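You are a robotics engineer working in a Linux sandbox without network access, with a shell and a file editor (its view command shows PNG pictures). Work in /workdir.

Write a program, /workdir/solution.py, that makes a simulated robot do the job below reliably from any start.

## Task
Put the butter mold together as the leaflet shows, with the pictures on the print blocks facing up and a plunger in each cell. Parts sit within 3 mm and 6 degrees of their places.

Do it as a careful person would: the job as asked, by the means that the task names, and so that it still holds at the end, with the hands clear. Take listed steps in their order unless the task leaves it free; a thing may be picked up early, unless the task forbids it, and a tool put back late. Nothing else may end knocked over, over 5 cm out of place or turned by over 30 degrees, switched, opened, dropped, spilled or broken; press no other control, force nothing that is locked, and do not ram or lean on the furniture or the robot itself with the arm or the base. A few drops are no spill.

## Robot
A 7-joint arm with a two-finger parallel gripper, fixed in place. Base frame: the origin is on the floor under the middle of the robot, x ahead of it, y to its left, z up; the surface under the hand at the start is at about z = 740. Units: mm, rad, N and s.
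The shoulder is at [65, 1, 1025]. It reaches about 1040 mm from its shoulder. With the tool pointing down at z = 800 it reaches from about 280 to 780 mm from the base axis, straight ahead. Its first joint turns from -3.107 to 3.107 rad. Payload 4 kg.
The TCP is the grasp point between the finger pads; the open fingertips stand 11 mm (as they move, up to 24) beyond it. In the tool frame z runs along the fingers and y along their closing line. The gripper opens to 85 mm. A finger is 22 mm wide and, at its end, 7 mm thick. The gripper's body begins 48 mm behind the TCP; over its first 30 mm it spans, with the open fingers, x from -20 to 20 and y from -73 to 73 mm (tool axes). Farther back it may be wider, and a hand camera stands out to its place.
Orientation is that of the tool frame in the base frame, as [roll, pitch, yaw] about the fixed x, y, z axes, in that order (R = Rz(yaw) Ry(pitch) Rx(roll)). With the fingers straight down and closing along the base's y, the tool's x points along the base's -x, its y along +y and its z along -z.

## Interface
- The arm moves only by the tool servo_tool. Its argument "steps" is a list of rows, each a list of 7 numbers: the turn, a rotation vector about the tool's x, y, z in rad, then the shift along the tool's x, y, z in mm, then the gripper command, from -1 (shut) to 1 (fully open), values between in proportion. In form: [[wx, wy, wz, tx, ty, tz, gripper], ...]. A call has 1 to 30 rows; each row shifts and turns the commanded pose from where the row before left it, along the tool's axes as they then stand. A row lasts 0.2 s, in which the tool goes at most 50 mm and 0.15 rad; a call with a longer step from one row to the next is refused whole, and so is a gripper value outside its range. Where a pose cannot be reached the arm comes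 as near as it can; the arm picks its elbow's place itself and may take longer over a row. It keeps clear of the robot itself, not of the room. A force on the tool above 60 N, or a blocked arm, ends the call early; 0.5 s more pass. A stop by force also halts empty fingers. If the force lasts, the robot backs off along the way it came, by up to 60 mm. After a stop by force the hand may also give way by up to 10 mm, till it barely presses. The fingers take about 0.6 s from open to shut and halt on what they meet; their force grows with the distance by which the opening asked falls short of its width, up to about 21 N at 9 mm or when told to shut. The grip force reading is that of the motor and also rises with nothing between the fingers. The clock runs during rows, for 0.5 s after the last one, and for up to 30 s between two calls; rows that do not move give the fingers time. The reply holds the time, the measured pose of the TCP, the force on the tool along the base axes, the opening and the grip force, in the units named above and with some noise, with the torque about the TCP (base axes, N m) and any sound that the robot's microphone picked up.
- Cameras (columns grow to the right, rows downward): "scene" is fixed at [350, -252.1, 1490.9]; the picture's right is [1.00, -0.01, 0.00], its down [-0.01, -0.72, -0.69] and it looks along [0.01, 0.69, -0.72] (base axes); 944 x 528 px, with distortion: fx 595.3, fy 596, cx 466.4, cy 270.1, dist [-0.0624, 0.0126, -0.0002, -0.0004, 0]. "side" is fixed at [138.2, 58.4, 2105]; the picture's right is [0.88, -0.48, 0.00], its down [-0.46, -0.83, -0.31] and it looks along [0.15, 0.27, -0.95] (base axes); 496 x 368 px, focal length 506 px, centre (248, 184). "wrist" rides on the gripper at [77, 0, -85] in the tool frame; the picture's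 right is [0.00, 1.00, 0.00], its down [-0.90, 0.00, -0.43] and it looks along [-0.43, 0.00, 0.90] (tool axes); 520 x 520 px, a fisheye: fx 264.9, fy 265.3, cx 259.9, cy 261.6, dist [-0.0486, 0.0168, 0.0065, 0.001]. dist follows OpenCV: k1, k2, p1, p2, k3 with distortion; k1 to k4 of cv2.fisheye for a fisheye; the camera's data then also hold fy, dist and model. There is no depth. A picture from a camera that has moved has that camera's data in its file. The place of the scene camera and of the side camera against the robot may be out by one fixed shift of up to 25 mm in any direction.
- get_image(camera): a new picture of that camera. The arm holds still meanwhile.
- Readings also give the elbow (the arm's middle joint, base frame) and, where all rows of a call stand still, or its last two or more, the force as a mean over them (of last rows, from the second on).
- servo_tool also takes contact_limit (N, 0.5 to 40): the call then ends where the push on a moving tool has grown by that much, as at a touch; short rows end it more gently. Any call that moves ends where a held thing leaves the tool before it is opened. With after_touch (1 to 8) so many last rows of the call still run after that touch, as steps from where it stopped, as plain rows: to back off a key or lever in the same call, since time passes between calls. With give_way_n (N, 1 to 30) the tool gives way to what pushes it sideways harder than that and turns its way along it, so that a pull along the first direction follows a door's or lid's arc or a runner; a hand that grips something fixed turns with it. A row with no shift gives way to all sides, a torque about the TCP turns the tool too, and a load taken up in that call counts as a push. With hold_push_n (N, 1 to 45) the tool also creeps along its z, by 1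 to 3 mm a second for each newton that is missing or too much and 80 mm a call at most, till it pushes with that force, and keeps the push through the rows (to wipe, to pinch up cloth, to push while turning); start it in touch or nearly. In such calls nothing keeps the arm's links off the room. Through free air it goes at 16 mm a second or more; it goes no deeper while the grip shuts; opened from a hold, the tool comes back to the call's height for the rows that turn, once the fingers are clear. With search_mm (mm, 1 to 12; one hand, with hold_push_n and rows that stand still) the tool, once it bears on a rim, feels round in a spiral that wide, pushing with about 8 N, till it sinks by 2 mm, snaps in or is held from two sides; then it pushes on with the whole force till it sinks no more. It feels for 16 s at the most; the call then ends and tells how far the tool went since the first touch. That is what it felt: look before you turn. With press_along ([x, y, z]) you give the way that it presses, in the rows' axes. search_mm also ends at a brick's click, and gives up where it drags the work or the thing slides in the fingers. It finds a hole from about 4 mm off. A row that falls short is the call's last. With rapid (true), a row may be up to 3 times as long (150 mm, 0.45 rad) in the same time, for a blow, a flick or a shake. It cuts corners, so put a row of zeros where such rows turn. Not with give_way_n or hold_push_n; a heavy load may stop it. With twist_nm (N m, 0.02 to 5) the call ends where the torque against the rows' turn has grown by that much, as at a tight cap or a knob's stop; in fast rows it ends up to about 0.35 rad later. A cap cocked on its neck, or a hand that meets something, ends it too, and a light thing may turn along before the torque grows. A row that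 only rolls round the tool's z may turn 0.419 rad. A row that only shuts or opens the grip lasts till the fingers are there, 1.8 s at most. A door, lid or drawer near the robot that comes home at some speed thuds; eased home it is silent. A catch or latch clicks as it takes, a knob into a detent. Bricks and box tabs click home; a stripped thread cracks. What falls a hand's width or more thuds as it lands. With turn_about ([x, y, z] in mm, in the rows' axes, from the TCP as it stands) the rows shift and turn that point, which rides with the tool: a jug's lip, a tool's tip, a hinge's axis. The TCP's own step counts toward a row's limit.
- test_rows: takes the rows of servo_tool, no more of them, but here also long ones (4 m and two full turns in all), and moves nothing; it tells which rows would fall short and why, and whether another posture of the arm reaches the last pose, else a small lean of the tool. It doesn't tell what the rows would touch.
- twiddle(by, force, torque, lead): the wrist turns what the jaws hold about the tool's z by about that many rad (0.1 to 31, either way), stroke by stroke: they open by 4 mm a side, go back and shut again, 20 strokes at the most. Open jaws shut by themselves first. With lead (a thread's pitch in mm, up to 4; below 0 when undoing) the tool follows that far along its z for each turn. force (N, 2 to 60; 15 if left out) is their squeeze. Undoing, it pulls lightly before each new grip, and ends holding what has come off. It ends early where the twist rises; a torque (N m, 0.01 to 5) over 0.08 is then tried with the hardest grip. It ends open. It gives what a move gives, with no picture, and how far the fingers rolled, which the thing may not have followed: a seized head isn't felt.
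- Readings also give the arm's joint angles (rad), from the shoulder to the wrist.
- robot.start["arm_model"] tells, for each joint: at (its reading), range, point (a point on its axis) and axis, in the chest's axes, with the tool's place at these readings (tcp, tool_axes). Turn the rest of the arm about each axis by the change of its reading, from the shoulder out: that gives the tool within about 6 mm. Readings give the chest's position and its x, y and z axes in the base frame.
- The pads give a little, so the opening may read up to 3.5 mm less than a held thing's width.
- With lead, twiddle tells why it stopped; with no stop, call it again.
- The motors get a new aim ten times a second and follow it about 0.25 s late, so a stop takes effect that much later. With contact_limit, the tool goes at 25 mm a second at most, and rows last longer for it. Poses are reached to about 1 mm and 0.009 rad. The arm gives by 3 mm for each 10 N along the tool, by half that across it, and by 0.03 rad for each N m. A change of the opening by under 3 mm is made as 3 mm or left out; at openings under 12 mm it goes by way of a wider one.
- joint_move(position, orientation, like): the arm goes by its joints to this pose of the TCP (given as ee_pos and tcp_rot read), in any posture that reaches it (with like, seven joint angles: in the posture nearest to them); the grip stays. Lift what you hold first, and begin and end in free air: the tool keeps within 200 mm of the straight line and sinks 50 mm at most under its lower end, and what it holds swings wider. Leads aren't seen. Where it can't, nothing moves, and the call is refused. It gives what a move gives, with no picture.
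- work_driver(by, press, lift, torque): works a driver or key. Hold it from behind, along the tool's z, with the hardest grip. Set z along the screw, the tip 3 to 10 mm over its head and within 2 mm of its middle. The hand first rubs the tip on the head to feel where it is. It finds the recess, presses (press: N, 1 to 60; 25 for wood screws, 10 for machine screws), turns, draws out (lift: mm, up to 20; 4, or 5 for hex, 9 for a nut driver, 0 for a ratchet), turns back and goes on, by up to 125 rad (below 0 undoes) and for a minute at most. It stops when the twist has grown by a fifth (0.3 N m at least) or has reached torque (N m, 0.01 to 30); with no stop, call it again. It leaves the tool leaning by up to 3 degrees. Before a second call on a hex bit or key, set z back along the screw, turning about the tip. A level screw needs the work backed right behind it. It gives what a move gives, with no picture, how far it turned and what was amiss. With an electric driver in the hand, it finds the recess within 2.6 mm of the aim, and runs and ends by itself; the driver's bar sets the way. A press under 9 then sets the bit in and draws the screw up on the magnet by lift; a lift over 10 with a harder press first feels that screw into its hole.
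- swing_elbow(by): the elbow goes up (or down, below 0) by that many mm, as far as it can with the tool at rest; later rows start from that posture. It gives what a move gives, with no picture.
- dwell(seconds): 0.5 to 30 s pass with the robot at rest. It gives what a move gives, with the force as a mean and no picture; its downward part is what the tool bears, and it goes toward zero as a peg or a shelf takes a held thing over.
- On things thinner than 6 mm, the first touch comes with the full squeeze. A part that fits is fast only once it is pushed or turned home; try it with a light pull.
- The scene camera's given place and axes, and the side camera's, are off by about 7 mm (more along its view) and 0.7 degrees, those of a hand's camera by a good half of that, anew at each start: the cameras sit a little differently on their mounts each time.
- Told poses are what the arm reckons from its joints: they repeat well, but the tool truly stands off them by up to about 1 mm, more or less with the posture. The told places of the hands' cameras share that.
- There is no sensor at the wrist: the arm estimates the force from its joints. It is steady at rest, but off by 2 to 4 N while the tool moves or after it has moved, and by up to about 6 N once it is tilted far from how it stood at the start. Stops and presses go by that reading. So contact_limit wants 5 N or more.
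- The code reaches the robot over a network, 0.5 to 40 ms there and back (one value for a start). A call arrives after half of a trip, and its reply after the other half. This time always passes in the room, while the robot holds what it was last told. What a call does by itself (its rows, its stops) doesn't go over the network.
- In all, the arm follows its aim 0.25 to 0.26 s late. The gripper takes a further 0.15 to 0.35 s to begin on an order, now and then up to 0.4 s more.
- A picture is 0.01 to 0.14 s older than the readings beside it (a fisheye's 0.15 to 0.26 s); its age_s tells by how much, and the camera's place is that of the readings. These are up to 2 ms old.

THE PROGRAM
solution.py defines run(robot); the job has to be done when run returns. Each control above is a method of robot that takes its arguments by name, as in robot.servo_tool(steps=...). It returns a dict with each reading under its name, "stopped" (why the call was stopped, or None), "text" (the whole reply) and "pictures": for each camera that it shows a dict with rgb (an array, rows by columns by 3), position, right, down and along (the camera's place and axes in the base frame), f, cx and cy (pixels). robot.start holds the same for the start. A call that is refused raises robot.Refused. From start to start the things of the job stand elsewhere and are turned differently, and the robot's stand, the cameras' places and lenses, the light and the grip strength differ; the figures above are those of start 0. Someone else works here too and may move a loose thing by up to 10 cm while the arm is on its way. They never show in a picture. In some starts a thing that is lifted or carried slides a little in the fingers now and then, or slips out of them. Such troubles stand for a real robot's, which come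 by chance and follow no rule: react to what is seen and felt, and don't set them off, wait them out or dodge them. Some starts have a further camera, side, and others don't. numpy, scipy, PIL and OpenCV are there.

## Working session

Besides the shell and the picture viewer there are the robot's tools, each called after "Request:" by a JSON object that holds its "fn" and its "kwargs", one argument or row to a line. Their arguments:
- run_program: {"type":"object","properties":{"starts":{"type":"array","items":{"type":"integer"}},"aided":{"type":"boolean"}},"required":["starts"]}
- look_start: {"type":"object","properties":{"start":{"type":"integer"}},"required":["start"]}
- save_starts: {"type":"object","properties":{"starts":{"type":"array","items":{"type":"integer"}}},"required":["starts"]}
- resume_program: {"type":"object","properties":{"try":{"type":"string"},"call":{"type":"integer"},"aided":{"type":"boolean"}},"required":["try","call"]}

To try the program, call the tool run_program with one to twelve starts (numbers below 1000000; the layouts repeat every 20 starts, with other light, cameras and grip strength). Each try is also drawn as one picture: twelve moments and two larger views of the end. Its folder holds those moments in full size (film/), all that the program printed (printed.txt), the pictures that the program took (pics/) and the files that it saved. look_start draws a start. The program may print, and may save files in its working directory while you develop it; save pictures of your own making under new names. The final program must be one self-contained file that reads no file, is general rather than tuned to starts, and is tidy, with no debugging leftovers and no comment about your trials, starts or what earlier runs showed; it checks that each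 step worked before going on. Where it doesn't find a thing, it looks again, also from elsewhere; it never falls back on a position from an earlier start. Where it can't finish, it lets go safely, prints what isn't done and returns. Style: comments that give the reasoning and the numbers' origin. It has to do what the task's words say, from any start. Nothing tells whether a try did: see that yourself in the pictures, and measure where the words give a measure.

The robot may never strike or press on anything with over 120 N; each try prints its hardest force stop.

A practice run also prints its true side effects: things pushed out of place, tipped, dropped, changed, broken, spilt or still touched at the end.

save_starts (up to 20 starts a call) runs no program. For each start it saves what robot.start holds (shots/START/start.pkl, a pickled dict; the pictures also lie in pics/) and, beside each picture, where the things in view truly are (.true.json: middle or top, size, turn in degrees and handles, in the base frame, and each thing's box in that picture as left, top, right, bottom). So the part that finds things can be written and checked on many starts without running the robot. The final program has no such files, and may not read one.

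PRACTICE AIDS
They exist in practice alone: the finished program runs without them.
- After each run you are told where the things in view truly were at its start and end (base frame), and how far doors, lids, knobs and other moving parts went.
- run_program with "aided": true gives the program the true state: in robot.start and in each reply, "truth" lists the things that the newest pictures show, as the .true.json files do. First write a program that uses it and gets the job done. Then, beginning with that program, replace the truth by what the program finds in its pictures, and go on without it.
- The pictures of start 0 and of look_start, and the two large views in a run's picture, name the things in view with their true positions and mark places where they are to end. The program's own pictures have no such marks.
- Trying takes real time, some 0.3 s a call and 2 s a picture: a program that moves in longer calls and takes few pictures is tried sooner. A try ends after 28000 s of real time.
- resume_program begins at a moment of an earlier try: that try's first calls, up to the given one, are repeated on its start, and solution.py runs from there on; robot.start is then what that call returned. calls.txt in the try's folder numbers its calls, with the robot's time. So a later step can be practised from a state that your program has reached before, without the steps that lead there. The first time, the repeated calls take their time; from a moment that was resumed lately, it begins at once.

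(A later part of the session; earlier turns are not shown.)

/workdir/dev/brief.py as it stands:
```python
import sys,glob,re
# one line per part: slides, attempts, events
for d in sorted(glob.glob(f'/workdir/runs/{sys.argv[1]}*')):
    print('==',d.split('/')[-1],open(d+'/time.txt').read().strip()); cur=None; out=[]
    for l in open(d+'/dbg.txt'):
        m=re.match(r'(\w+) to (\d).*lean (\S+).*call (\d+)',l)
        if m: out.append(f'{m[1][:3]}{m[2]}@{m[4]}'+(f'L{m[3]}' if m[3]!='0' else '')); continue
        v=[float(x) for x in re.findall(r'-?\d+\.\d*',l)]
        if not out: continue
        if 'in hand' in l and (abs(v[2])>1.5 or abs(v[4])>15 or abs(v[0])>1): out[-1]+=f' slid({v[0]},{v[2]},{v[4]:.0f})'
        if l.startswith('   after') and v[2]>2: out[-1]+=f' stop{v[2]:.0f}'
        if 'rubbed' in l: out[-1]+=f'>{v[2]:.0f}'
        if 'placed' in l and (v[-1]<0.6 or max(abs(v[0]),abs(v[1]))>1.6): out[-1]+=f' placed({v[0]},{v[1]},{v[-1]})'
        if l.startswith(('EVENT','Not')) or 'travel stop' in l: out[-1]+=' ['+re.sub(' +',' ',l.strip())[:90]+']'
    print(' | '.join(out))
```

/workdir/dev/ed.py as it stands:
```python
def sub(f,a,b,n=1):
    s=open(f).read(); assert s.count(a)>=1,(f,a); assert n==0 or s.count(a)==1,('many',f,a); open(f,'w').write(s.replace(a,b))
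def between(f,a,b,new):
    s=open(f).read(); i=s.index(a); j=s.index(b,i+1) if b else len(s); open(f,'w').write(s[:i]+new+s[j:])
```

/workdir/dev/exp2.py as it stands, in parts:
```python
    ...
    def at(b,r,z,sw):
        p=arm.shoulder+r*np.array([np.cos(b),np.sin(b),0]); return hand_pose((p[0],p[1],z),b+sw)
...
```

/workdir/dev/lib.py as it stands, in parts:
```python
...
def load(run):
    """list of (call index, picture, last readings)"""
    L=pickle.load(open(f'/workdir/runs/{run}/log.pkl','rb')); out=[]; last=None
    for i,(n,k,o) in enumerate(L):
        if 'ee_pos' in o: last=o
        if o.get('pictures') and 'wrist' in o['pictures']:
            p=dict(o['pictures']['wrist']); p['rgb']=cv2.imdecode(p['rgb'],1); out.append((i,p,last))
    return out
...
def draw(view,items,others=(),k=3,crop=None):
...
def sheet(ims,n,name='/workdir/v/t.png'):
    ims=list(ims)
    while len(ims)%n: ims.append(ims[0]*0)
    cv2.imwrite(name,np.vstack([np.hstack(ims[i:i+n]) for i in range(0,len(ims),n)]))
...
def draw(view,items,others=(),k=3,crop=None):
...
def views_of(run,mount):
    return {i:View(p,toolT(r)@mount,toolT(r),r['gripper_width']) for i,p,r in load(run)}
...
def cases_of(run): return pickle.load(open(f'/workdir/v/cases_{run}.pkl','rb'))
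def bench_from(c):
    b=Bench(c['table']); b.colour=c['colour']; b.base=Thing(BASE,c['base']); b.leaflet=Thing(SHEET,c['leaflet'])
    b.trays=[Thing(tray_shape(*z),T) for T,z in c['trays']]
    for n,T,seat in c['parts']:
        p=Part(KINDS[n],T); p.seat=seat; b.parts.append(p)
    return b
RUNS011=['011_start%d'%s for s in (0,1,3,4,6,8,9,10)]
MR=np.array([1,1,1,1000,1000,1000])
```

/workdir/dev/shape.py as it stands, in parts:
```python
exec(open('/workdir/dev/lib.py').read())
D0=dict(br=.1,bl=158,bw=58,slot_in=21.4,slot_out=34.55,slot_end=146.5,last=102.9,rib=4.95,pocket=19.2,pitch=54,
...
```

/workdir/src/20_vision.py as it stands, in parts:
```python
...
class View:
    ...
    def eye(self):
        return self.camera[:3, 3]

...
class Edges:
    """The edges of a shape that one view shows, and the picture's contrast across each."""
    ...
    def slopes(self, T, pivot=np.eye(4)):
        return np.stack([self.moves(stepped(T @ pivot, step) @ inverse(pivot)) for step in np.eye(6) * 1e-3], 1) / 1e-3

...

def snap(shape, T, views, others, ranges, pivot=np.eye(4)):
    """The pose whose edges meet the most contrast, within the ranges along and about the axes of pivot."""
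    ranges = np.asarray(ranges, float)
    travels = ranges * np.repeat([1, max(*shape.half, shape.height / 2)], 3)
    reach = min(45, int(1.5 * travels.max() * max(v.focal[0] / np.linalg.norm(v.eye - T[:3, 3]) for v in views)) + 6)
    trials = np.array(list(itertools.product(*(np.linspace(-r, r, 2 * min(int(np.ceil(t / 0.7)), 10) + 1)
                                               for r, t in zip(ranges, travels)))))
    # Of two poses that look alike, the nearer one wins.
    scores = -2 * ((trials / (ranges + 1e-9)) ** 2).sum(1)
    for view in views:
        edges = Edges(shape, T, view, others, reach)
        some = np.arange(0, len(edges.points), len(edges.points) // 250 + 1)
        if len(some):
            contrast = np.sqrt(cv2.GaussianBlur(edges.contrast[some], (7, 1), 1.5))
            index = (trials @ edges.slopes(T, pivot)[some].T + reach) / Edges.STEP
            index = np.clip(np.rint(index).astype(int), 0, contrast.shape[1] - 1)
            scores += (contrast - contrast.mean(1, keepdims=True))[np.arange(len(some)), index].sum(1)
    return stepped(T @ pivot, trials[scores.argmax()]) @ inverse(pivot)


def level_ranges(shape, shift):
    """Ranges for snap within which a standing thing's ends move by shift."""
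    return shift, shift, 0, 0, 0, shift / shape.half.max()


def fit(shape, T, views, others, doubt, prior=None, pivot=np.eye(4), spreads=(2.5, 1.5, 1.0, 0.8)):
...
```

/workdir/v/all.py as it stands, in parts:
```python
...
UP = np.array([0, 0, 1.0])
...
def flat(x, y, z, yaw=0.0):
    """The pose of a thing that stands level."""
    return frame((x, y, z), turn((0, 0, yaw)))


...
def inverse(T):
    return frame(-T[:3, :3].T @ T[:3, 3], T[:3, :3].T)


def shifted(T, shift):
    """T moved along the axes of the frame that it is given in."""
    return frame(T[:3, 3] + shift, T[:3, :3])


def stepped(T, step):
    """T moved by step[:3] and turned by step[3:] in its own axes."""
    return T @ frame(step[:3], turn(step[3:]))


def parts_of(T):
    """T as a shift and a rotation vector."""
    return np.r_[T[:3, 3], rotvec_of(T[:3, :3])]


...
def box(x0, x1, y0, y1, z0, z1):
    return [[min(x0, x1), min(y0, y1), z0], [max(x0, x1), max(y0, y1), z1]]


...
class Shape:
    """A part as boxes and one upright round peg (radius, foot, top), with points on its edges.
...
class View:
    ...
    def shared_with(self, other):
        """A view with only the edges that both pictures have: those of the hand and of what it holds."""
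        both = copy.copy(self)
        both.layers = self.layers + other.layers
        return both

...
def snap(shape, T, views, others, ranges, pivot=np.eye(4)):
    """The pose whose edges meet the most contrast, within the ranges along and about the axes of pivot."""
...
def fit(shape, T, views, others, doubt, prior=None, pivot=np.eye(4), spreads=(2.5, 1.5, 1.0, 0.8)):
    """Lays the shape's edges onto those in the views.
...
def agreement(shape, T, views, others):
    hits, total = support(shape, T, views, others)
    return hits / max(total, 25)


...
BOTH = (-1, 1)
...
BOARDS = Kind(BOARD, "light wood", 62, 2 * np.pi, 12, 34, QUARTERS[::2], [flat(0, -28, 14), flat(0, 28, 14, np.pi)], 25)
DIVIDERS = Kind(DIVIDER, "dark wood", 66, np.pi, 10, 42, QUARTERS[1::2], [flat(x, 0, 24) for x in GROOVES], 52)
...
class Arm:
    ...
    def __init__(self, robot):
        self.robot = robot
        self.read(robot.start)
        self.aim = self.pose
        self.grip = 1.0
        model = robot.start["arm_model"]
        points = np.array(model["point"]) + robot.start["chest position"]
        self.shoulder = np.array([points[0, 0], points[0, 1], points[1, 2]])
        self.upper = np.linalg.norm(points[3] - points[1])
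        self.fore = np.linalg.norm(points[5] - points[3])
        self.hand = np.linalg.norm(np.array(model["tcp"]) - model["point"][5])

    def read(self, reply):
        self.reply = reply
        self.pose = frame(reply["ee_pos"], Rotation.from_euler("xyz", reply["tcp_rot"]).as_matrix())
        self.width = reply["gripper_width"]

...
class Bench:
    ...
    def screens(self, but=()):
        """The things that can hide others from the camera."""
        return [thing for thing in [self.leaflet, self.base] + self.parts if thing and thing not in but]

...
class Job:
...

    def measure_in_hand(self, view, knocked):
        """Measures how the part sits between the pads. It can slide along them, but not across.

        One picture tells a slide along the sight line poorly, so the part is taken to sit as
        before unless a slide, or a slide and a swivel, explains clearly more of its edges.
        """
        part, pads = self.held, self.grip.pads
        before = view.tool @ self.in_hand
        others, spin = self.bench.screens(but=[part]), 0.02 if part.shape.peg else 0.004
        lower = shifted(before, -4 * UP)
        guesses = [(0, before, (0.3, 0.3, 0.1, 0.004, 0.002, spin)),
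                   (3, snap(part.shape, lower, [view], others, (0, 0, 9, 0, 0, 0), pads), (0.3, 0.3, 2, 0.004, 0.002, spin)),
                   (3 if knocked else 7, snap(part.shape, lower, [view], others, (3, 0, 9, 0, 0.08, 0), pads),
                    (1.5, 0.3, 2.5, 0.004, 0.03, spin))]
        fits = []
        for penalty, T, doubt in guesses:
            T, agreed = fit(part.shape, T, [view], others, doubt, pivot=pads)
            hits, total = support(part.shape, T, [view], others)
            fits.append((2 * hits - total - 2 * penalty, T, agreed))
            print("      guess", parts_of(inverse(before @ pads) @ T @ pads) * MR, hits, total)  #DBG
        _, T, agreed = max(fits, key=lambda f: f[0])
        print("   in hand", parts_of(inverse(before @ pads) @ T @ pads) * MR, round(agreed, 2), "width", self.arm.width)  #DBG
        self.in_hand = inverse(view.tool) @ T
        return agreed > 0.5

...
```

View /workdir/v/t.png

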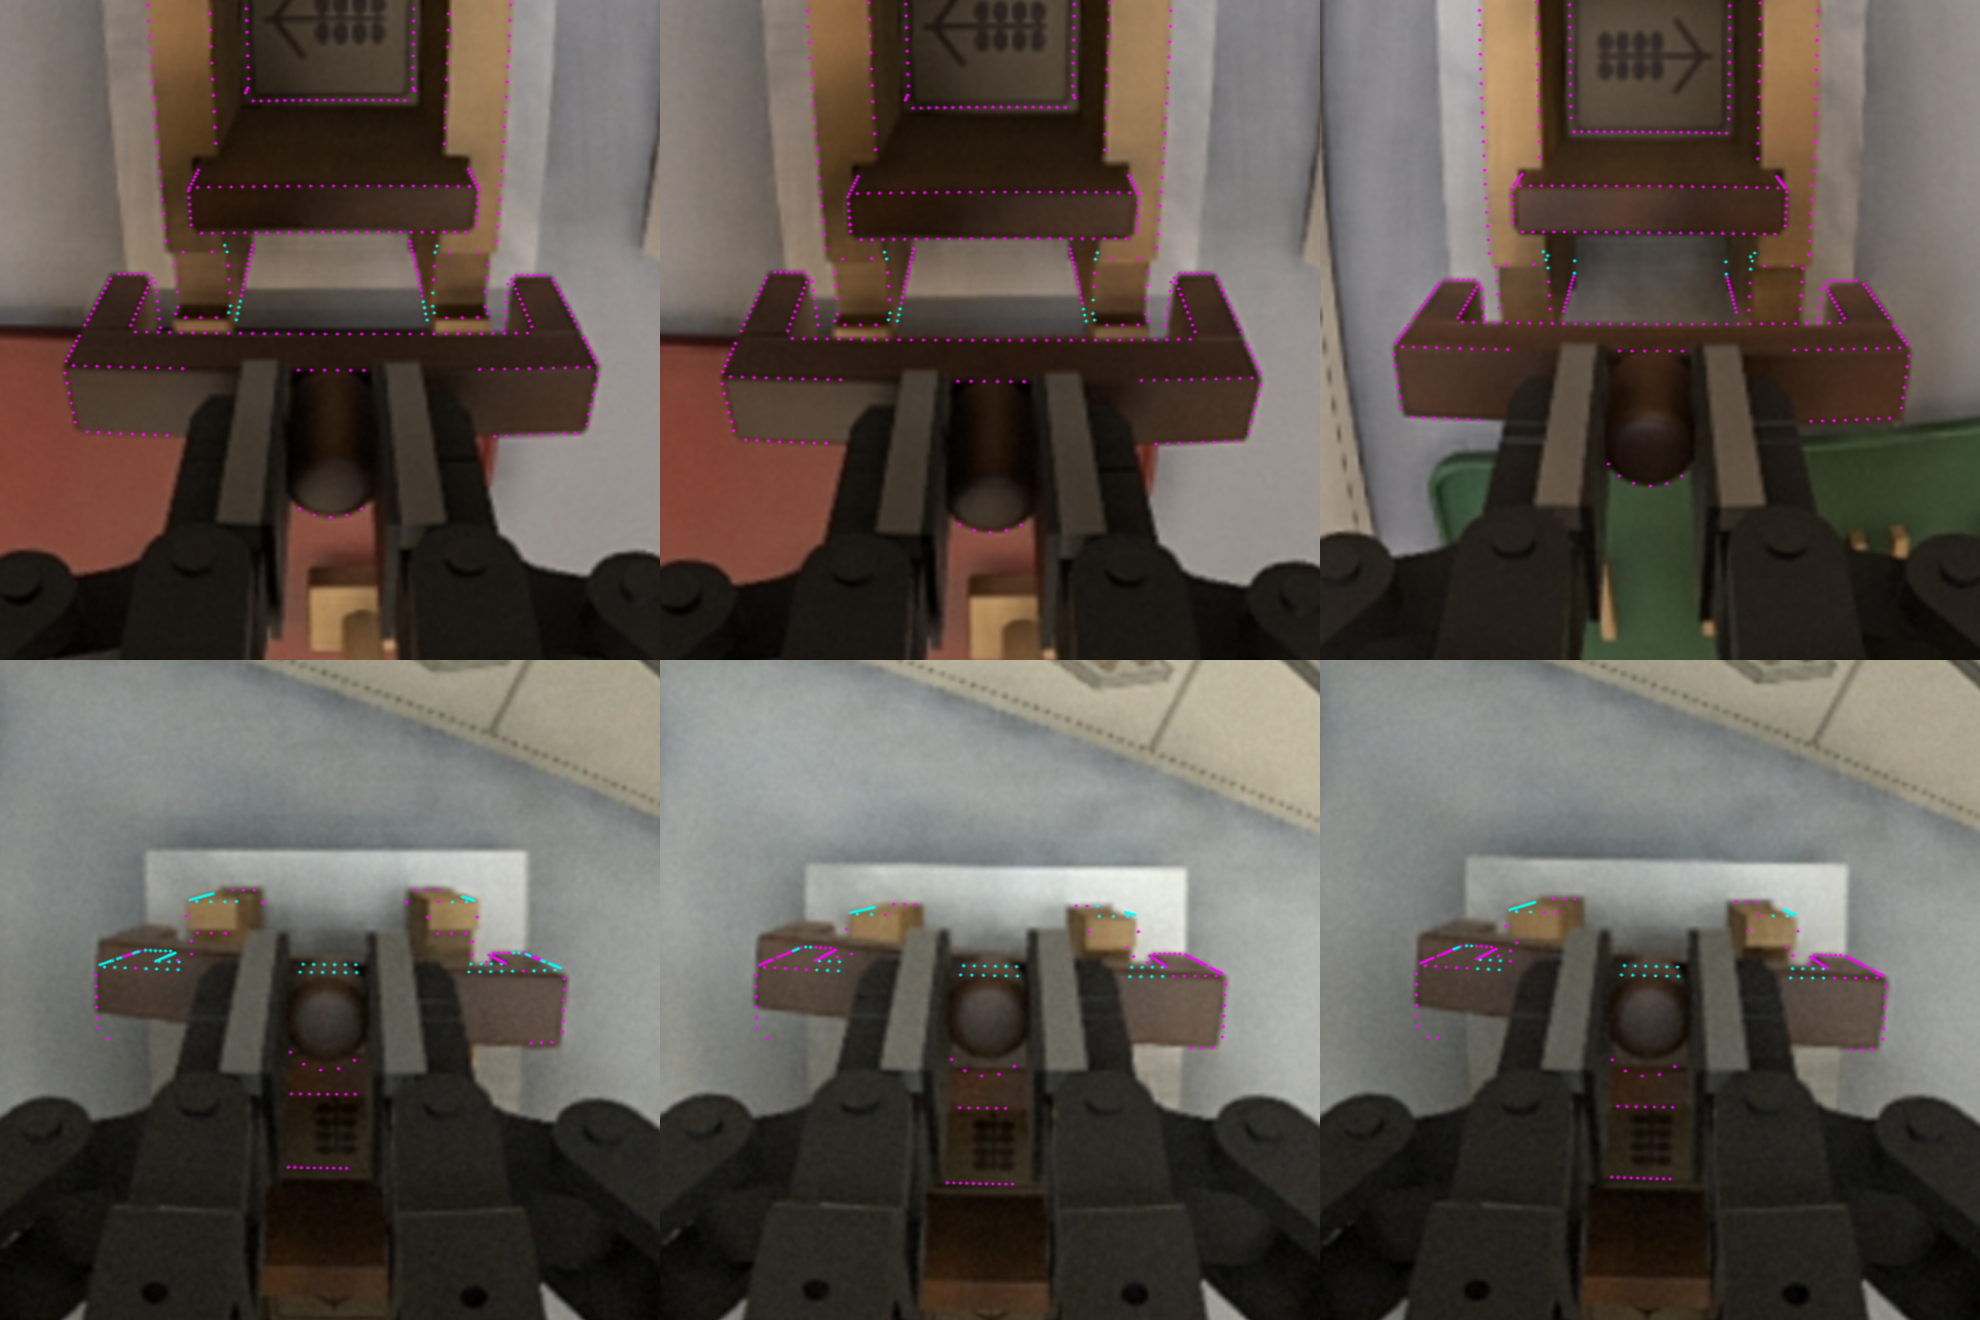

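```bash
cd /workdir && export OMP_NUM_THREADS=1 OPENBLAS_NUM_THREADS=1 && python3 dev/brief.py 011 | cut -c1-900 && cat > v/a.py <<'EOF'
exec(open('/workdir/dev/lib.py').read())
np.set_printoptions(precision=1)
for run in RUNS011:
  C=cases_of(run); V=views_of(run,C[-1]['mount']); idx=sorted(V); prev=None
  for c in C:
    if c['name']=='measure_in_hand' and prev['name']=='insert' and c['parts'][c['held']][0] in('clamp','plunger'):
        i=c['call']; b=bench_from(c); v=V[i].shared_with(V[idx[idx.index(i)-1]]); p=b.parts[c['held']]; pads=c['grip'][1]
        T0=v.tool@c['in_hand']; others=b.screens(but=[p])
        T=snap(p.shape,shifted(T0,-4*UP),[v],others,(5,0,7,0,0.05,0.12),pads)
        T,a=fit(p.shape,T,[v],others,(2,0.3,2.5,0.004,0.03,0.03),pivot=pads)
        lean=np.arcsin((inverse(pads)@c['grip'][0])[0,2])
        print(run,i,p.kind.name,'lean %.2f'%lean,parts_of(inverse(T0@pads)@T@pads)*MR,round(a,2),'prior',round(agreement(p.shape,T0,[v],others),2))
    prev=c
EOF
python3 v/a.py
```

```text
== 011_start0 308 s real, 43 s cpu
blo0@40 | blo1@57 | blo3@74 | blo2@91L0.15 | boa0@108L0.15 | boa1@128L0.3 slid(0.0,-3.5,-0) | div4@149 | div3@166 slid(3.4,3.7,-37) stop54>51 slid(-0.8,-1.0,86) stop47>40 stop41>38 stop42>40 slid(0.2,-1.8,-46) stop39>37 stop37>33 stop37>34 stop35>29 stop36>32 [Not done: a divider does not go in]
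== 011_start1 436 s real, 55 s cpu
blo0@40 | blo1@59 | blo3@77 | blo2@94L0.3 | boa1@111 | boa0@130L0.15 slid(-0.1,-5.2,-0) stop2>2 slid(-0.4,-1.9,-6) | div0@159 placed(0.1,0.1,0.57) | div1@176 | div2@193 slid(0.0,-6.0,-0) | div3@211 | div4@228L0.15 slid(-0.0,-3.9,-0) | cla0@245 | cla1@262 slid(0.8,2.1,-10) | plu0@279>2 | plu1@297 | plu3@314 | plu2@331
== 011_start10 488 s real, 61 s cpu
blo0@40 | blo1@59 | blo3@77 | blo2@94L0.45 | boa1@111 | boa0@130 stop5>0 | div0@150 | div1@168 slid(1.2,1.1,1) | div2@185 slid(2.3,2.5,20) stop3>3 stop2>2 stop2>2 | div3@213 | div4@230 | cla0@248 | cla1@266 stop6>6 slid(0.6,0.5,41) stop7>7 stop6>6 stop6>6 slid(0.3,0.3,97) | plu0@306 | plu3@323 | plu1@340 | plu2@358
== 011_start3 412 s real, 52 s cpu
blo3@40 | blo0@58 | blo2@75 | blo1@92 | boa0@109 | boa1@128 stop4>-0 | div3@150 | div2@167 | div1@184 | div0@202 | div4@220 | cla0@238 | cla1@256L0.3 | plu3@273 | plu0@290 | plu1@307 | plu2@324L0.15
== 011_start4 415 s real, 50 s cpu
blo0@40 slid(-0.3,-0.3,24) | blo1@58 slid(0.2,0.2,28) | blo3@75 | blo2@93 | boa1@110 | boa0@130 | div0@149 | div1@167 | div2@184 slid(1.1,0.9,5) | div3@201 | div4@218 slid(1.5,0.7,-2) | cla0@235 stop6>6 slid(-0.1,0.9,-77) | cla1@259L0.15 stop6>4 slid(2.4,4.1,-88) stop4>4 stop4>4 stop10>9 slid(-3.1,-1.9,-30) stop6>4 stop5>4 stop4>4 stop5>5 stop4>3 [Not done: a clamp does not go in]
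== 011_start6 385 s real, 48 s cpu
blo0@40 | blo1@57 slid(0.2,-4.5,-0) | blo2@74 stop4>0 | blo3@92L0.15 stop4>-0 | boa0@111 slid(-0.0,-2.7,-0) | boa1@131 | div4@152 | div3@169 | div2@188 | div1@205 | div0@223 | cla1@241L0.45 slid(-2.0,0.1,28) stop6>6 slid(-1.3,0.3,-20) stop7>7 stop7>6 stop6>6 stop6>6 stop6>6 stop6>6 stop6>6 stop7>6 [Not done: a clamp does not go in]
== 011_start8 407 s real, 53 s cpu
blo3@40 | blo2@57 | blo1@74 | blo0@91L0.15 | boa0@108 | boa1@127L-0.15 | div0@149 | div1@166 placed(0.2,0.1,0.52) | div2@183 | div3@201 placed(0.1,0.0,0.51) | div4@219L0.15 slid(1.1,0.7,-25) | cla0@236 | cla1@255 | plu3@273 | plu2@290 | plu0@307 | plu1@324
== 011_start9 458 s real, 57 s cpu
blo0@40 | blo1@58 [travel stop: stopped in row 4: the held thing left the tool; the commanded pose is now the] [EVENT drop block at [433.1 276.9 796.5] from [457.6 218.2 745.4] call 69] [EVENT missing 0] | blo1@85 [EVENT not taken block [458. 236.9 745.8] call 93] [EVENT missing 0] | blo1@102 slid(-1.2,-2.1,1) | blo2@120 slid(-1.4,-1.3,20) | blo3@138L0.45 slid(0.1,-2.1,-0) | boa1@156 | boa0@175L0.15 stop4>-0 | div0@196 | div1@213 | div2@230 | div3@247 | div4@264L0.15 | cla1@281 slid(-1.1,-0.7,-13) | cla0@298 | plu2@317 | plu0@334 | plu1@351 | plu3@368
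011_start1 256 clamp lean 0.00 [ 0.3 -0.1  0.7 -0.2  3.1 -1.1] 0.78 prior 0.75
011_start1 273 clamp lean 0.00 [ 0.9 -0.2  2.2 -1.3 -6.6 -3.5] 0.72 prior 0.47
011_start1 290 plunger lean 0.00 [ 1.4 -0.1  1.4 -0.4  9.6  1.1] 0.67 prior 0.75
011_start1 308 plunger lean 0.00 [  2.   -0.    2.4   0.   20.4 -11.9] 0.79 prior 0.81
011_start1 325 plunger lean 0.00 [ -0.8  -0.1   1.3  -0.6 -22.2   0.3] 0.82 prior 0.77
011_start1 342 plunger lean 0.00 [ 0.4 -0.1  0.8 -0.7 13.3 -1.3] 0.87 prior 0.76
011_start3 250 clamp lean 0.00 [ 0.4 -0.   0.5 -0.1 11.2 -0.1] 0.81 prior 0.78
011_start3 267 clamp lean 0.30 [0.1 0.1 1.  0.4 1.7 1.3] 0.8 prior 0.77
011_start3 284 plunger lean 0.00 [ 0.4 -0.1  0.3 -0.3  0.9  3.3] 0.84 prior 0.84
011_start3 301 plunger lean 0.00 [ 0.4 -0.   0.8  0.2  5.2 -1.6] 1.0 prior 1.0
011_start3 318 plunger lean 0.00 [-0.1 -0.1  1.  -0.6 -1.9  1. ] 0.94 prior 0.96
011_start3 335 plunger lean 0.15 [ 1.5 -0.   2.2 -0.3 13.4 -2.6] 0.95 prior 0.93
011_start4 246 clamp lean 0.00 [ 0.4 -0.   0.6 -0.2 -2.1  1.4] 0.82 prior 0.79
011_start4 271 clamp lean 0.15 [-0.2 -0.2 -1.5 -1.6  7.8 -3.7] 0.76 prior 0.6
011_start6 252 clamp lean 0.45 [ -0.4  -0.1   0.7  -0.4  -0.4 -74. ] 0.7 prior 0.26
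011_start8 249 clamp lean 0.00 [ 0.1 -0.1  0.1 -0.6  5.  -1.9] 0.79 prior 0.77
011_start8 267 clamp lean 0.00 [ 0.6 -0.1  0.2 -0.2  6.6  0.1] 0.93 prior 0.82
011_start8 284 plunger lean 0.00 [ 1.2 -0.1  1.1 -0.6 13.2 -1.3] 0.83 prior 0.84
011_start8 301 plunger lean 0.00 [ 1.9 -0.1  1.9 -0.8 22.6  1.4] 0.99 prior 0.93
011_start8 318 plunger lean 0.00 [ 0.2 -0.2  0.2 -0.8  8.1  3.3] 0.99 prior 0.96
011_start8 335 plunger lean 0.00 [ 1.4 -0.1  1.4 -0.3 19.5  1.3] 0.93 prior 0.89
011_start9 292 clamp lean 0.00 [ -1.1   0.1  -0.7   1.  -15.8  -0.6] 0.81 prior 0.63
011_start9 311 clamp lean 0.00 [ 0.3 -0.2  0.3 -1.2  1.1 -0.8] 0.7 prior 0.7
011_start9 328 plunger lean 0.00 [ 0.7 -0.1  0.8 -0.5  2.7 -8.4] 0.83 prior 0.82
011_start9 345 plunger lean 0.00 [ 1.6 -0.2  2.9 -2.   9.2  1.1] 0.82 prior 0.73
011_start9 362 plunger lean 0.00 [ 1.3 -0.1  1.1 -0.6  9.2 -9.4] 0.73 prior 0.51
011_start9 380 plunger lean 0.00 [ 0.9 -0.   1.   0.4  4.1 -1. ] 0.79 prior 0.81
011_start10 260 clamp lean 0.00 [ 0.4 -0.1  0.6 -0.5  6.5  0.2] 0.92 prior 0.87
011_start10 280 clamp lean 0.00 [ 0.1  0.1  0.4  0.5  2.8 -1.2] 0.78 prior 0.76
011_start10 317 plunger lean 0.00 [-0.5  0.  -0.9  0.2  0.  -1.7] 0.89 prior 0.88
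011_start10 334 plunger lean 0.00 [ 0.7 -0.   0.6 -0.4  7.5 -3.8] 0.93 prior 0.93
011_start10 352 plunger lean 0.00 [ 1.7  0.   1.7  0.3 21.3  6.9] 0.87 prior 0.91
011_start10 369 plunger lean 0.00 [ 0.3 -0.2  0.5 -1.6  0.3 -3.6] 0.83 prior 0.82
```

```bash
cd /workdir && export OMP_NUM_THREADS=1 OPENBLAS_NUM_THREADS=1 && cat > v/a.py <<'EOF'
import pickle,numpy as np,glob
np.set_printoptions(precision=1,suppress=True,linewidth=200)
for d in sorted(glob.glob('/workdir/runs/0[01]*')):
    try: L=pickle.load(open(d+'/log.pkl','rb'))
    except Exception as e: continue
    for i,(n,k,o) in enumerate(L):
        if 'left the tool' in (o.get('stopped') or ''):
            print(d)
            for j in range(i-3,i+1):
                n,k,o=L[j]
                if 'ee_pos' in o: print('  ',j,n,len(k.get('steps',[])),o['time'],np.array(o['ee_pos']),o['gripper_width'],o['grip_force'],(o['stopped'] or '')[:50])
            print(o['text'][:600])
EOF
python3 v/a.py; cat runs/011_start9/printed.txt | tail -5
```

```text
   after  [ 0.3 -0.6 -0.1 -1.4  0.2 -3.7]  [-1.2 -1.2  3.4]
   placed [ 0.2 -0.7  0.   0.   0.1  0.2] 0.86
Traceback (most recent call last):
  File "/workdir/v/a.py", line 6, in <module>
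    for i,(n,k,o) in enumerate(L):
          ^^^^^^^
ValueError: not enough values to unpack (expected 3, got 2)
```

```bash
cd /workdir && export OMP_NUM_THREADS=1 OPENBLAS_NUM_THREADS=1 && sed -i "s#runs/0\[01\]\*#runs/0*#; s#    for i,(n,k,o) in enumerate(L):#    if len(L[1])!=3: continue\n    for i,(n,k,o) in enumerate(L):#" v/a.py && python3 v/a.py 2>&1 | tail -40
```

```text
joints allow a turn about the tool's z of: [2.967, -4.538]
chest position: [0.1, -0.1, 1024.8]
chest axes: [[1.0, 0.0, 0.0], [0.0, 1.0, 0.0], [0.0, 0.0, 1.0]]
stopped in row 4: the held thing left the tool; the commanded pose is now the measured one
/workdir/runs/009_start0
   76 servo_tool 3 163.1 [455.7 312.8 774.3] 54.4 0.1 
   77 servo_tool 1 164.8 [455.6 312.8 774.2] 42.5 20.4 
   78 servo_tool 4 166.1 [455.5 312.7 794. ] 42.5 20.7 
   79 servo_tool 13 168.6 [340.9 422.7 804.9] 0.0 17.2 stopped in row 8: the held thing left the tool; th
time: 168.6
ee_pos: [340.9, 422.7, 804.9]
tcp_rot: [3.142, 0.0, 2.991]
force: [2.1, 0.9, 0.3]
ft_torque: [0.14, 0.44, -0.05]
gripper_width: 0.0
grip_force: 17.2
joint angles: [0.487, 0.951, -0.897, 1.587, 0.838, 1.026, 1.354]
elbow: [363.9, 152.1, 1273.0]
joints allow a turn about the tool's z of: [5.934, -1.92]
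chest position: [-0.0, -0.1, 1024.7]
chest axes: [[1.0, 0.0, 0.0], [0.0, 1.0, 0.0], [0.0, 0.0, 1.0]]
stopped in row 8: the held thing left the tool; the commanded pose is now the measured one
/workdir/runs/011_start9
   65 servo_tool 3 158.9 [458.3 217.1 776.3] 54.5 0.1 
   66 servo_tool 1 160.7 [458.4 217.1 776.4] 42.3 31.0 
   67 servo_tool 4 162.1 [459.1 217.6 795.8] 42.3 31.0 
   68 servo_tool 12 163.4 [434.  276.5 827.5] 0.0 19.7 stopped in row 4: the held thing left the tool; th
time: 163.4
ee_pos: [434.0, 276.5, 827.5]
tcp_rot: [3.131, 0.017, -0.8]
force: [2.0, 0.1, 0.2]
ft_torque: [-0.04, 0.53, 0.12]
gripper_width: 0.0
grip_force: 19.7
joint angles: [0.661, 0.637, 0.056, 1.738, -0.068, 0.782, -1.367]
elbow: [260.9, 149.1, 1363.1]
joints allow a turn about the tool's z of: [2.618, -5.411]
chest position: [0.1, 0.0, 1025.0]
chest axes: [[1.0, -0.0001, 0.0], [0.0001, 1.0, 0.0], [0.0, 0.0, 1.0]]
stopped in row 4: the held thing left the tool; the commanded pose is now the measured one
```

```bash
cd /workdir && export OMP_NUM_THREADS=1 OPENBLAS_NUM_THREADS=1 && cat > v/a.py <<'EOF'
exec(open('/workdir/dev/lib.py').read())
np.set_printoptions(precision=2)
for run in RUNS011:
    L=pickle.load(open(f'/workdir/runs/{run}/log.pkl','rb'))
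    q=np.array([o['joint angles'] for n,k,o in L[3:] if 'joint angles' in o]); e=np.array([o['elbow'][2] for n,k,o in L[3:] if 'elbow' in o])
    print(run,q.min(0),q.max(0),e.min(),(abs(q[:,2])>0.5).mean())
print(L[0][2]['arm_model']['range'])
np.set_printoptions(precision=1)
for run in RUNS011:
  C=cases_of(run); V=views_of(run,C[-1]['mount']); idx=sorted(V); prev=None
  for c in C:
    if c['name']=='measure_in_hand' and prev['name']=='insert':
        i=c['call']; b=bench_from(c); v=V[i].shared_with(V[idx[idx.index(i)-1]]); p=b.parts[c['held']]; pads=c['grip'][1]
        d=parts_of(inverse(c['in_hand']@pads)@c['after']['in_hand']@pads)
        if d[2]<-1.3:
            T0=v.tool@c['in_hand']; others=b.screens(but=[p])
            T=snap(p.shape,shifted(T0,-4*UP),[v],others,(4,0,7,0,0.03,0),pads)
            T,a=fit(p.shape,T,[v],others,(2,0.3,2.5,0.004,0.005,0.004),pivot=pads)
            lean=np.arcsin((inverse(pads)@c['grip'][0])[0,2])
            print(run,i,p.kind.name,'lean %.2f'%lean,parts_of(inverse(T0@pads)@T@pads)*MR,round(a,2),'prior',round(agreement(p.shape,T0,[v],others),2))
    prev=c
EOF
python3 v/a.py
```

```text
011_start0 [ 0.1   0.03 -1.19  0.45 -0.24  0.47 -2.42] [1.7  1.21 0.35 2.11 0.95 1.69 2.02] 1176.0 0.58
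011_start1 [-0.21  0.04 -1.05  0.56 -0.11  0.68 -2.54] [1.48 1.27 0.14 1.81 0.94 1.66 2.23] 1155.1 0.6
011_start3 [-0.25  0.04 -1.17  0.6  -0.13  0.75 -2.5 ] [1.1  1.21 0.17 1.92 1.01 1.57 2.1 ] 1177.1 0.502127659574468
011_start4 [-1.34  0.04 -1.23  0.73 -0.22  0.6  -2.51] [0.52 1.12 0.23 2.02 0.95 1.43 1.96] 1208.1 0.4351851851851852
011_start6 [-0.24  0.04 -1.18  0.48 -0.14  0.42 -2.68] [1.05 1.28 0.19 1.86 0.92 1.63 2.02] 1146.1 0.4950980392156863
011_start8 [-0.11  0.03 -1.02  0.56 -0.3   0.44 -2.4 ] [1.58 1.25 0.38 2.03 0.88 1.64 2.09] 1159.9 0.43829787234042555
011_start9 [-0.11  0.03 -1.09  0.67 -0.3   0.63 -2.46] [1.59 1.32 0.43 2.01 0.87 1.58 2.12] 1133.1 0.42105263157894735
011_start10 [-0.93  0.03 -1.13  0.45 -0.28  0.39 -2.34] [0.72 1.39 0.47 2.18 0.82 1.41 1.96] 1105.9 0.5019011406844106
[[-3.05433, 3.05433], [-2.19911, 2.19911], [-3.05433, 3.05433], [0.03491, 2.53073], [-3.05433, 3.05433], [-2.04204, 2.04204], [-3.05433, 3.05433]]
011_start0 141 board lean 0.30 [ 0.1  0.1 -3.6  0.1 -0.4  0.8] 0.95 prior 0.81
011_start1 142 board lean 0.15 [-0.6 -0.1 -6.2 -0.2 -8.2 -0.9] 0.94 prior 0.5
011_start1 205 divider lean 0.00 [ 0.4 -0.2 -5.7 -0.6  1.1 -0.7] 0.91 prior 0.54
011_start1 239 divider lean 0.15 [ -1.1  -0.2  -5.   -1.1 -15.6  -0.9] 0.86 prior 0.6
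011_start4 271 clamp lean 0.15 [ 0.1 -0.2 -1.4 -1.5 14.5 -0.4] 0.72 prior 0.6
011_start6 68 block lean 0.00 [ 0.3 -0.2 -4.3  0.  -1.2 -0.2] 1.0 prior 0.26
011_start6 123 board lean 0.00 [-0.  -0.1 -1.3 -0.4 16.8 -1.1] 0.96 prior 0.75
011_start9 114 block lean 0.00 [-1.2 -0.1 -2.1  0.3  0.3 -0.1] 0.99 prior 0.57
011_start9 132 block lean 0.00 [-1.4 -0.1 -1.3 -0.3 29.  -0.7] 0.99 prior 0.61
011_start9 150 block lean 0.45 [ 0.2 -0.3 -2.   0.  -0.3 -0. ] 0.94 prior 0.52
```

```bash
cd /workdir && export OMP_NUM_THREADS=1 OPENBLAS_NUM_THREADS=1 && cp -r src bak/src2 && python3 - <<'EOF'
exec(open('dev/ed.py').read())
f='src/20_vision.py'
between(f,'def snap(','def level_ranges','''def snap(shape, T, views, others, ranges, pivot=np.eye(4)):
    """The pose whose edges meet the most contrast, within the ranges along and about the axes of pivot."""
    ranges = np.asarray(ranges, float)
    travels = ranges * np.repeat([1, max(*shape.half, shape.height / 2)], 3)
    reach = min(45, int(1.5 * travels.max() * max(v.focal[0] / np.linalg.norm(v.eye - T[:3, 3]) for v in views)) + 6)
    # Trials lie 0.7 mm apart, or as much wider as keeps their number under 30000.
    for spacing in 0.7 * 1.15 ** np.arange(30):
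        counts = 2 * np.ceil(travels / spacing).astype(int) + 1
        if counts.prod() < 30000:
            break
    trials = np.array(list(itertools.product(*(np.linspace(-r, r, n) for r, n in zip(ranges, counts)))))
    # Of two poses that look alike, the nearer one wins.
    scores = -2 * ((trials / (ranges + 1e-9)) ** 2).sum(1)
    for view in views:
        edges = Edges(shape, T, view, others, reach)
        some = np.arange(0, len(edges.points), len(edges.points) // 200 + 1)
        if len(some):
            contrast = np.sqrt(cv2.GaussianBlur(edges.contrast[some], (7, 1), 1.5))
            index = (trials @ edges.slopes(T, pivot)[some].T + reach) / Edges.STEP
            index = np.clip(np.rint(index).astype(int), 0, contrast.shape[1] - 1)
            scores += (contrast - contrast.mean(1, keepdims=True))[np.arange(len(some)), index].sum(1)
    return stepped(T @ pivot, trials[scores.argmax()]) @ inverse(pivot)


''')
s=open(f).read()
s+='''

def advantage(shape, T, rival, view, others):
    """How many more edge points the view bears out for T than for rival.

    Only points count that the two poses put over 2 px apart: gloss and shade shift an edge by up to a pixel.
    """
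    total = 0
    for sign, a, b in ((1, T, rival), (-1, rival, T)):
        edges = Edges(shape, a, view, others, 30)
        if len(edges.points):
            moves = edges.moves(b)
            here, there = ((edges.contrast * (np.abs(edges.offsets - at[:, None]) < 0.6)).max(1) for at in (0 * moves, moves))
            total += sign * ((here - there) / (here + there + 3))[np.abs(moves) > 2].sum()
    return total / 2
'''
open(f,'w').write(s)
EOF
cat > v/a.py <<'EOF'
exec(open('/workdir/dev/lib.py').read())
np.set_printoptions(precision=1)
import time
def measure(p,before,pads,view,others,knocked):
    shape=p.shape; spin=0.13 if shape.peg else 0
    lower=shifted(before,-5*UP); out=[]
    for start,ranges,doubt in ((before,(0,0,0,0,0,spin),(0.3,0.3,0.3,0.004,0.004)),
                               (lower,(0,0,5,0,0,spin),(0.3,0.3,1.5,0.004,0.004)),
                               (shifted(before,(0 if knocked else -4)*UP),(4,0,7,0,0.2 if knocked else 0.08,spin),(1.5,0.3,1.5,0.004,0.03))):
        T=snap(shape,start,[view],others,ranges,pads)
        T,a=fit(shape,T,[view],others,doubt+(0.004+spin/5,),pivot=pads); out.append((T,a))
    return out
for run in RUNS011:
  C=cases_of(run); V=views_of(run,C[-1]['mount']); idx=sorted(V); prev=None
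  for c in C:
    if c['name']=='measure_in_hand':
        knocked=prev['name']!='insert'
        i=c['call']; b=bench_from(c); v=V[i].shared_with(V[idx[idx.index(i)-1]]); p=b.parts[c['held']]; pads=c['grip'][1]
        T0=v.tool@c['in_hand']; others=b.screens(but=[p]); t=time.time()
        o=measure(p,T0,pads,v,others,knocked)
        g1=advantage(p.shape,o[1][0],o[0][0],v,others); best=o[1][0] if g1>2 else o[0][0]
        g2=advantage(p.shape,o[2][0],best,v,others)
        if g1>0.7 or g2>0.7 or o[0][1]<0.55: print(run[9:],i,p.kind.name[:3],'K' if knocked else '',*[f'{(parts_of(inverse(T0@pads)@T@pads)*MR)[[0,2,4,5]]} {a:.2f}' for T,a in o],'g %.1f %.1f'%(g1,g2),'%.1fs'%(time.time()-t))
    prev=c
EOF
python3 v/a.py
```

```text
0 141 boa  [-0.  -0.   0.3  0.1] 0.81 [ 0.  -3.5 -0.1  0.7] 0.94 [ 0.  -3.6 -1.2  0.7] 0.95 g 6.8 0.0 0.3s
0 185 div K [-0.   0.   0.1 -0.1] 0.63 [ 0.  -8.7  0.1 -0. ] 0.65 [ -0.2  -1.2 128.2  -0.3] 0.78 g 0.1 4.3 0.2s
0 198 div K [-0.   0.   0.1  0.3] 0.41 [-0.  -2.7  0.   0.2] 0.45 [ -1.9  -3.1 -86.8   0.2] 0.51 g 2.8 3.3 0.2s
1 142 boa  [-0.  -0.   0.2 -0.5] 0.56 [-0.1 -6.1 -0.2 -0.8] 0.91 [-0.6 -6.5 -5.2 -1. ] 0.95 g 5.2 0.0 0.3s
1 205 div  [ 0.   0.   0.  -0.6] 0.64 [ 0.  -6.1  0.1 -0.7] 0.90 [ 0.3 -5.7  4.4 -0.7] 0.93 g 8.0 0.0 0.2s
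1 239 div  [ 0. -0. -0. -1.] 0.73 [-0.  -4.1 -0.1 -1.1] 0.90 [ -1.2  -5.1 -21.6  -0.8] 0.86 g 4.0 -0.3 0.2s
1 273 cla  [-0.   0.1 -0.4 -4.8] 0.53 [ 0.2  0.7 -1.3 -5. ] 0.59 [ 0.9  2.1 -4.3 -3.6] 0.70 g 0.0 0.0 0.4s
4 229 div  [-0.   0.  -0.2 -0.9] 0.71 [-0.  -0.6 -0.  -0.8] 0.70 [ 1.5  0.6 -1.4 -0.5] 0.84 g 0.0 2.5 0.2s
4 253 cla K [-0.   0.1 -0.1 14.5] 0.36 [ 0.2  0.3 -0.5 -3.4] 0.41 [  0.    0.9 -74.   -0.5] 0.82 g 0.0 19.9 0.4s
4 278 cla K [ -0.    0.    0.1 -58.8] 0.21 [  0.    0.2  -0.1 -45.9] 0.23 [  -0.9    1.2 -209.8   -6.3] 0.84 g 0.0 53.1 0.4s
4 291 cla K [-0.  -0.   0.2 59.8] 0.28 [ 0.  -1.5 -0.3 73.7] 0.37 [ -3.1  -2.  -27.3   2. ] 0.81 g 0.4 41.9 0.4s
6 68 blo  [-0.   0.  -0.  -0.1] 0.30 [ 0.2 -4.5 -0.6 -0.1] 1.00 [ 0.4 -4.3 -5.9 -0.3] 1.00 g 52.6 0.0 0.2s
6 123 boa  [ 0.  -0.   0.5 -1.4] 0.81 [-0.1 -2.5 -0.2 -0.9] 0.97 [-0.1 -1.5 10.  -1.2] 0.97 g 2.5 0.0 0.3s
6 259 cla K [  0.    0.   -0.3 -29.6] 0.63 [  0.   -0.2  -0.3 -29.5] 0.61 [  1.7   0.5 -14.1 -82.9] 0.71 g 0.0 26.4 0.4s
6 272 cla K [  0.    0.   -0.2 -11. ] 0.54 [  0.    0.1  -0.1 -10.8] 0.53 [  2.9   0.3   0.2 -79.5] 0.67 g 0.0 27.3 0.4s
8 230 div  [ 0.1 -0.  -0.2 -0.2] 0.78 [ 0.  -0.9 -0.2 -0.3] 0.87 [ 1.7  0.7 12.1  0.5] 0.97 g 0.0 1.7 0.2s
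9 258 div  [ 0.  -0.  -0.1  0.1] 0.45 [ 0.  -0.6  0.2  0.1] 0.51 [  0.3   0.4 -20.6   0.2] 0.51 g 0.0 0.0 0.2s
10 162 div  [ 0.  -0.   0.2 -0. ] 0.91 [-0.   0.3  0.2  0. ] 0.90 [ -0.3   0.4 -14.   -0. ] 0.94 g 0.0 1.4 0.2s
10 196 div  [ 0.  -0.  -0.1 -0.2] 0.66 [-0.   0.7  0.1 -0.2] 0.62 [  0.8   2.1 -16.7  -0.4] 0.87 g 0.0 1.5 0.2s
10 224 div  [ 0.  -0.  -0.1 -0.2] 0.79 [ 0.  -0.1 -0.1 -0.2] 0.78 [ -1.3  -1.1 -14.    0. ] 0.81 g 0.0 0.9 0.2s
10 300 cla K [ 0.  -0.  -0.1 28. ] 0.34 [ 0.   0.1 -0.  39.4] 0.33 [  0.9   0.3 115.2  -4.8] 0.79 g 0.0 39.9 0.4s
```

```bash
cd /workdir && export OMP_NUM_THREADS=1 OPENBLAS_NUM_THREADS=1 && cat > v/a.py <<'EOF'
exec(open('/workdir/dev/lib.py').read())
run='011_start3'; C=cases_of(run); V=views_of(run,C[-1]['mount']); idx=sorted(V)
b=bench_from([c for c in C if c['name']=='refit'][0])
R=[c for c in C if c['name']=='refit' and c['parts'][c['part']][0]=='divider']
def strip(h=8):
    return Shape('s',[box(-20,20,s*7,s*13,0,h) for s in BOTH],spacing=2)
ims=[]
for c in (R[8],R[6],R[2]):
    v=V[c['call']]
    items=[]
    for p in b.parts:
        if p.kind is DIVIDERS: items.append((strip(),p.T@flat(0,0,0,np.pi/2)))
        if p.kind is BOARDS: items+=[(strip(),p.T@flat(x,0,0)) for x in (-90,90)]
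    ims.append(draw(v,items,k=2))
sheet(ims[:2],2)
EOF
python3 v/a.py
```

```text
(no output)
```

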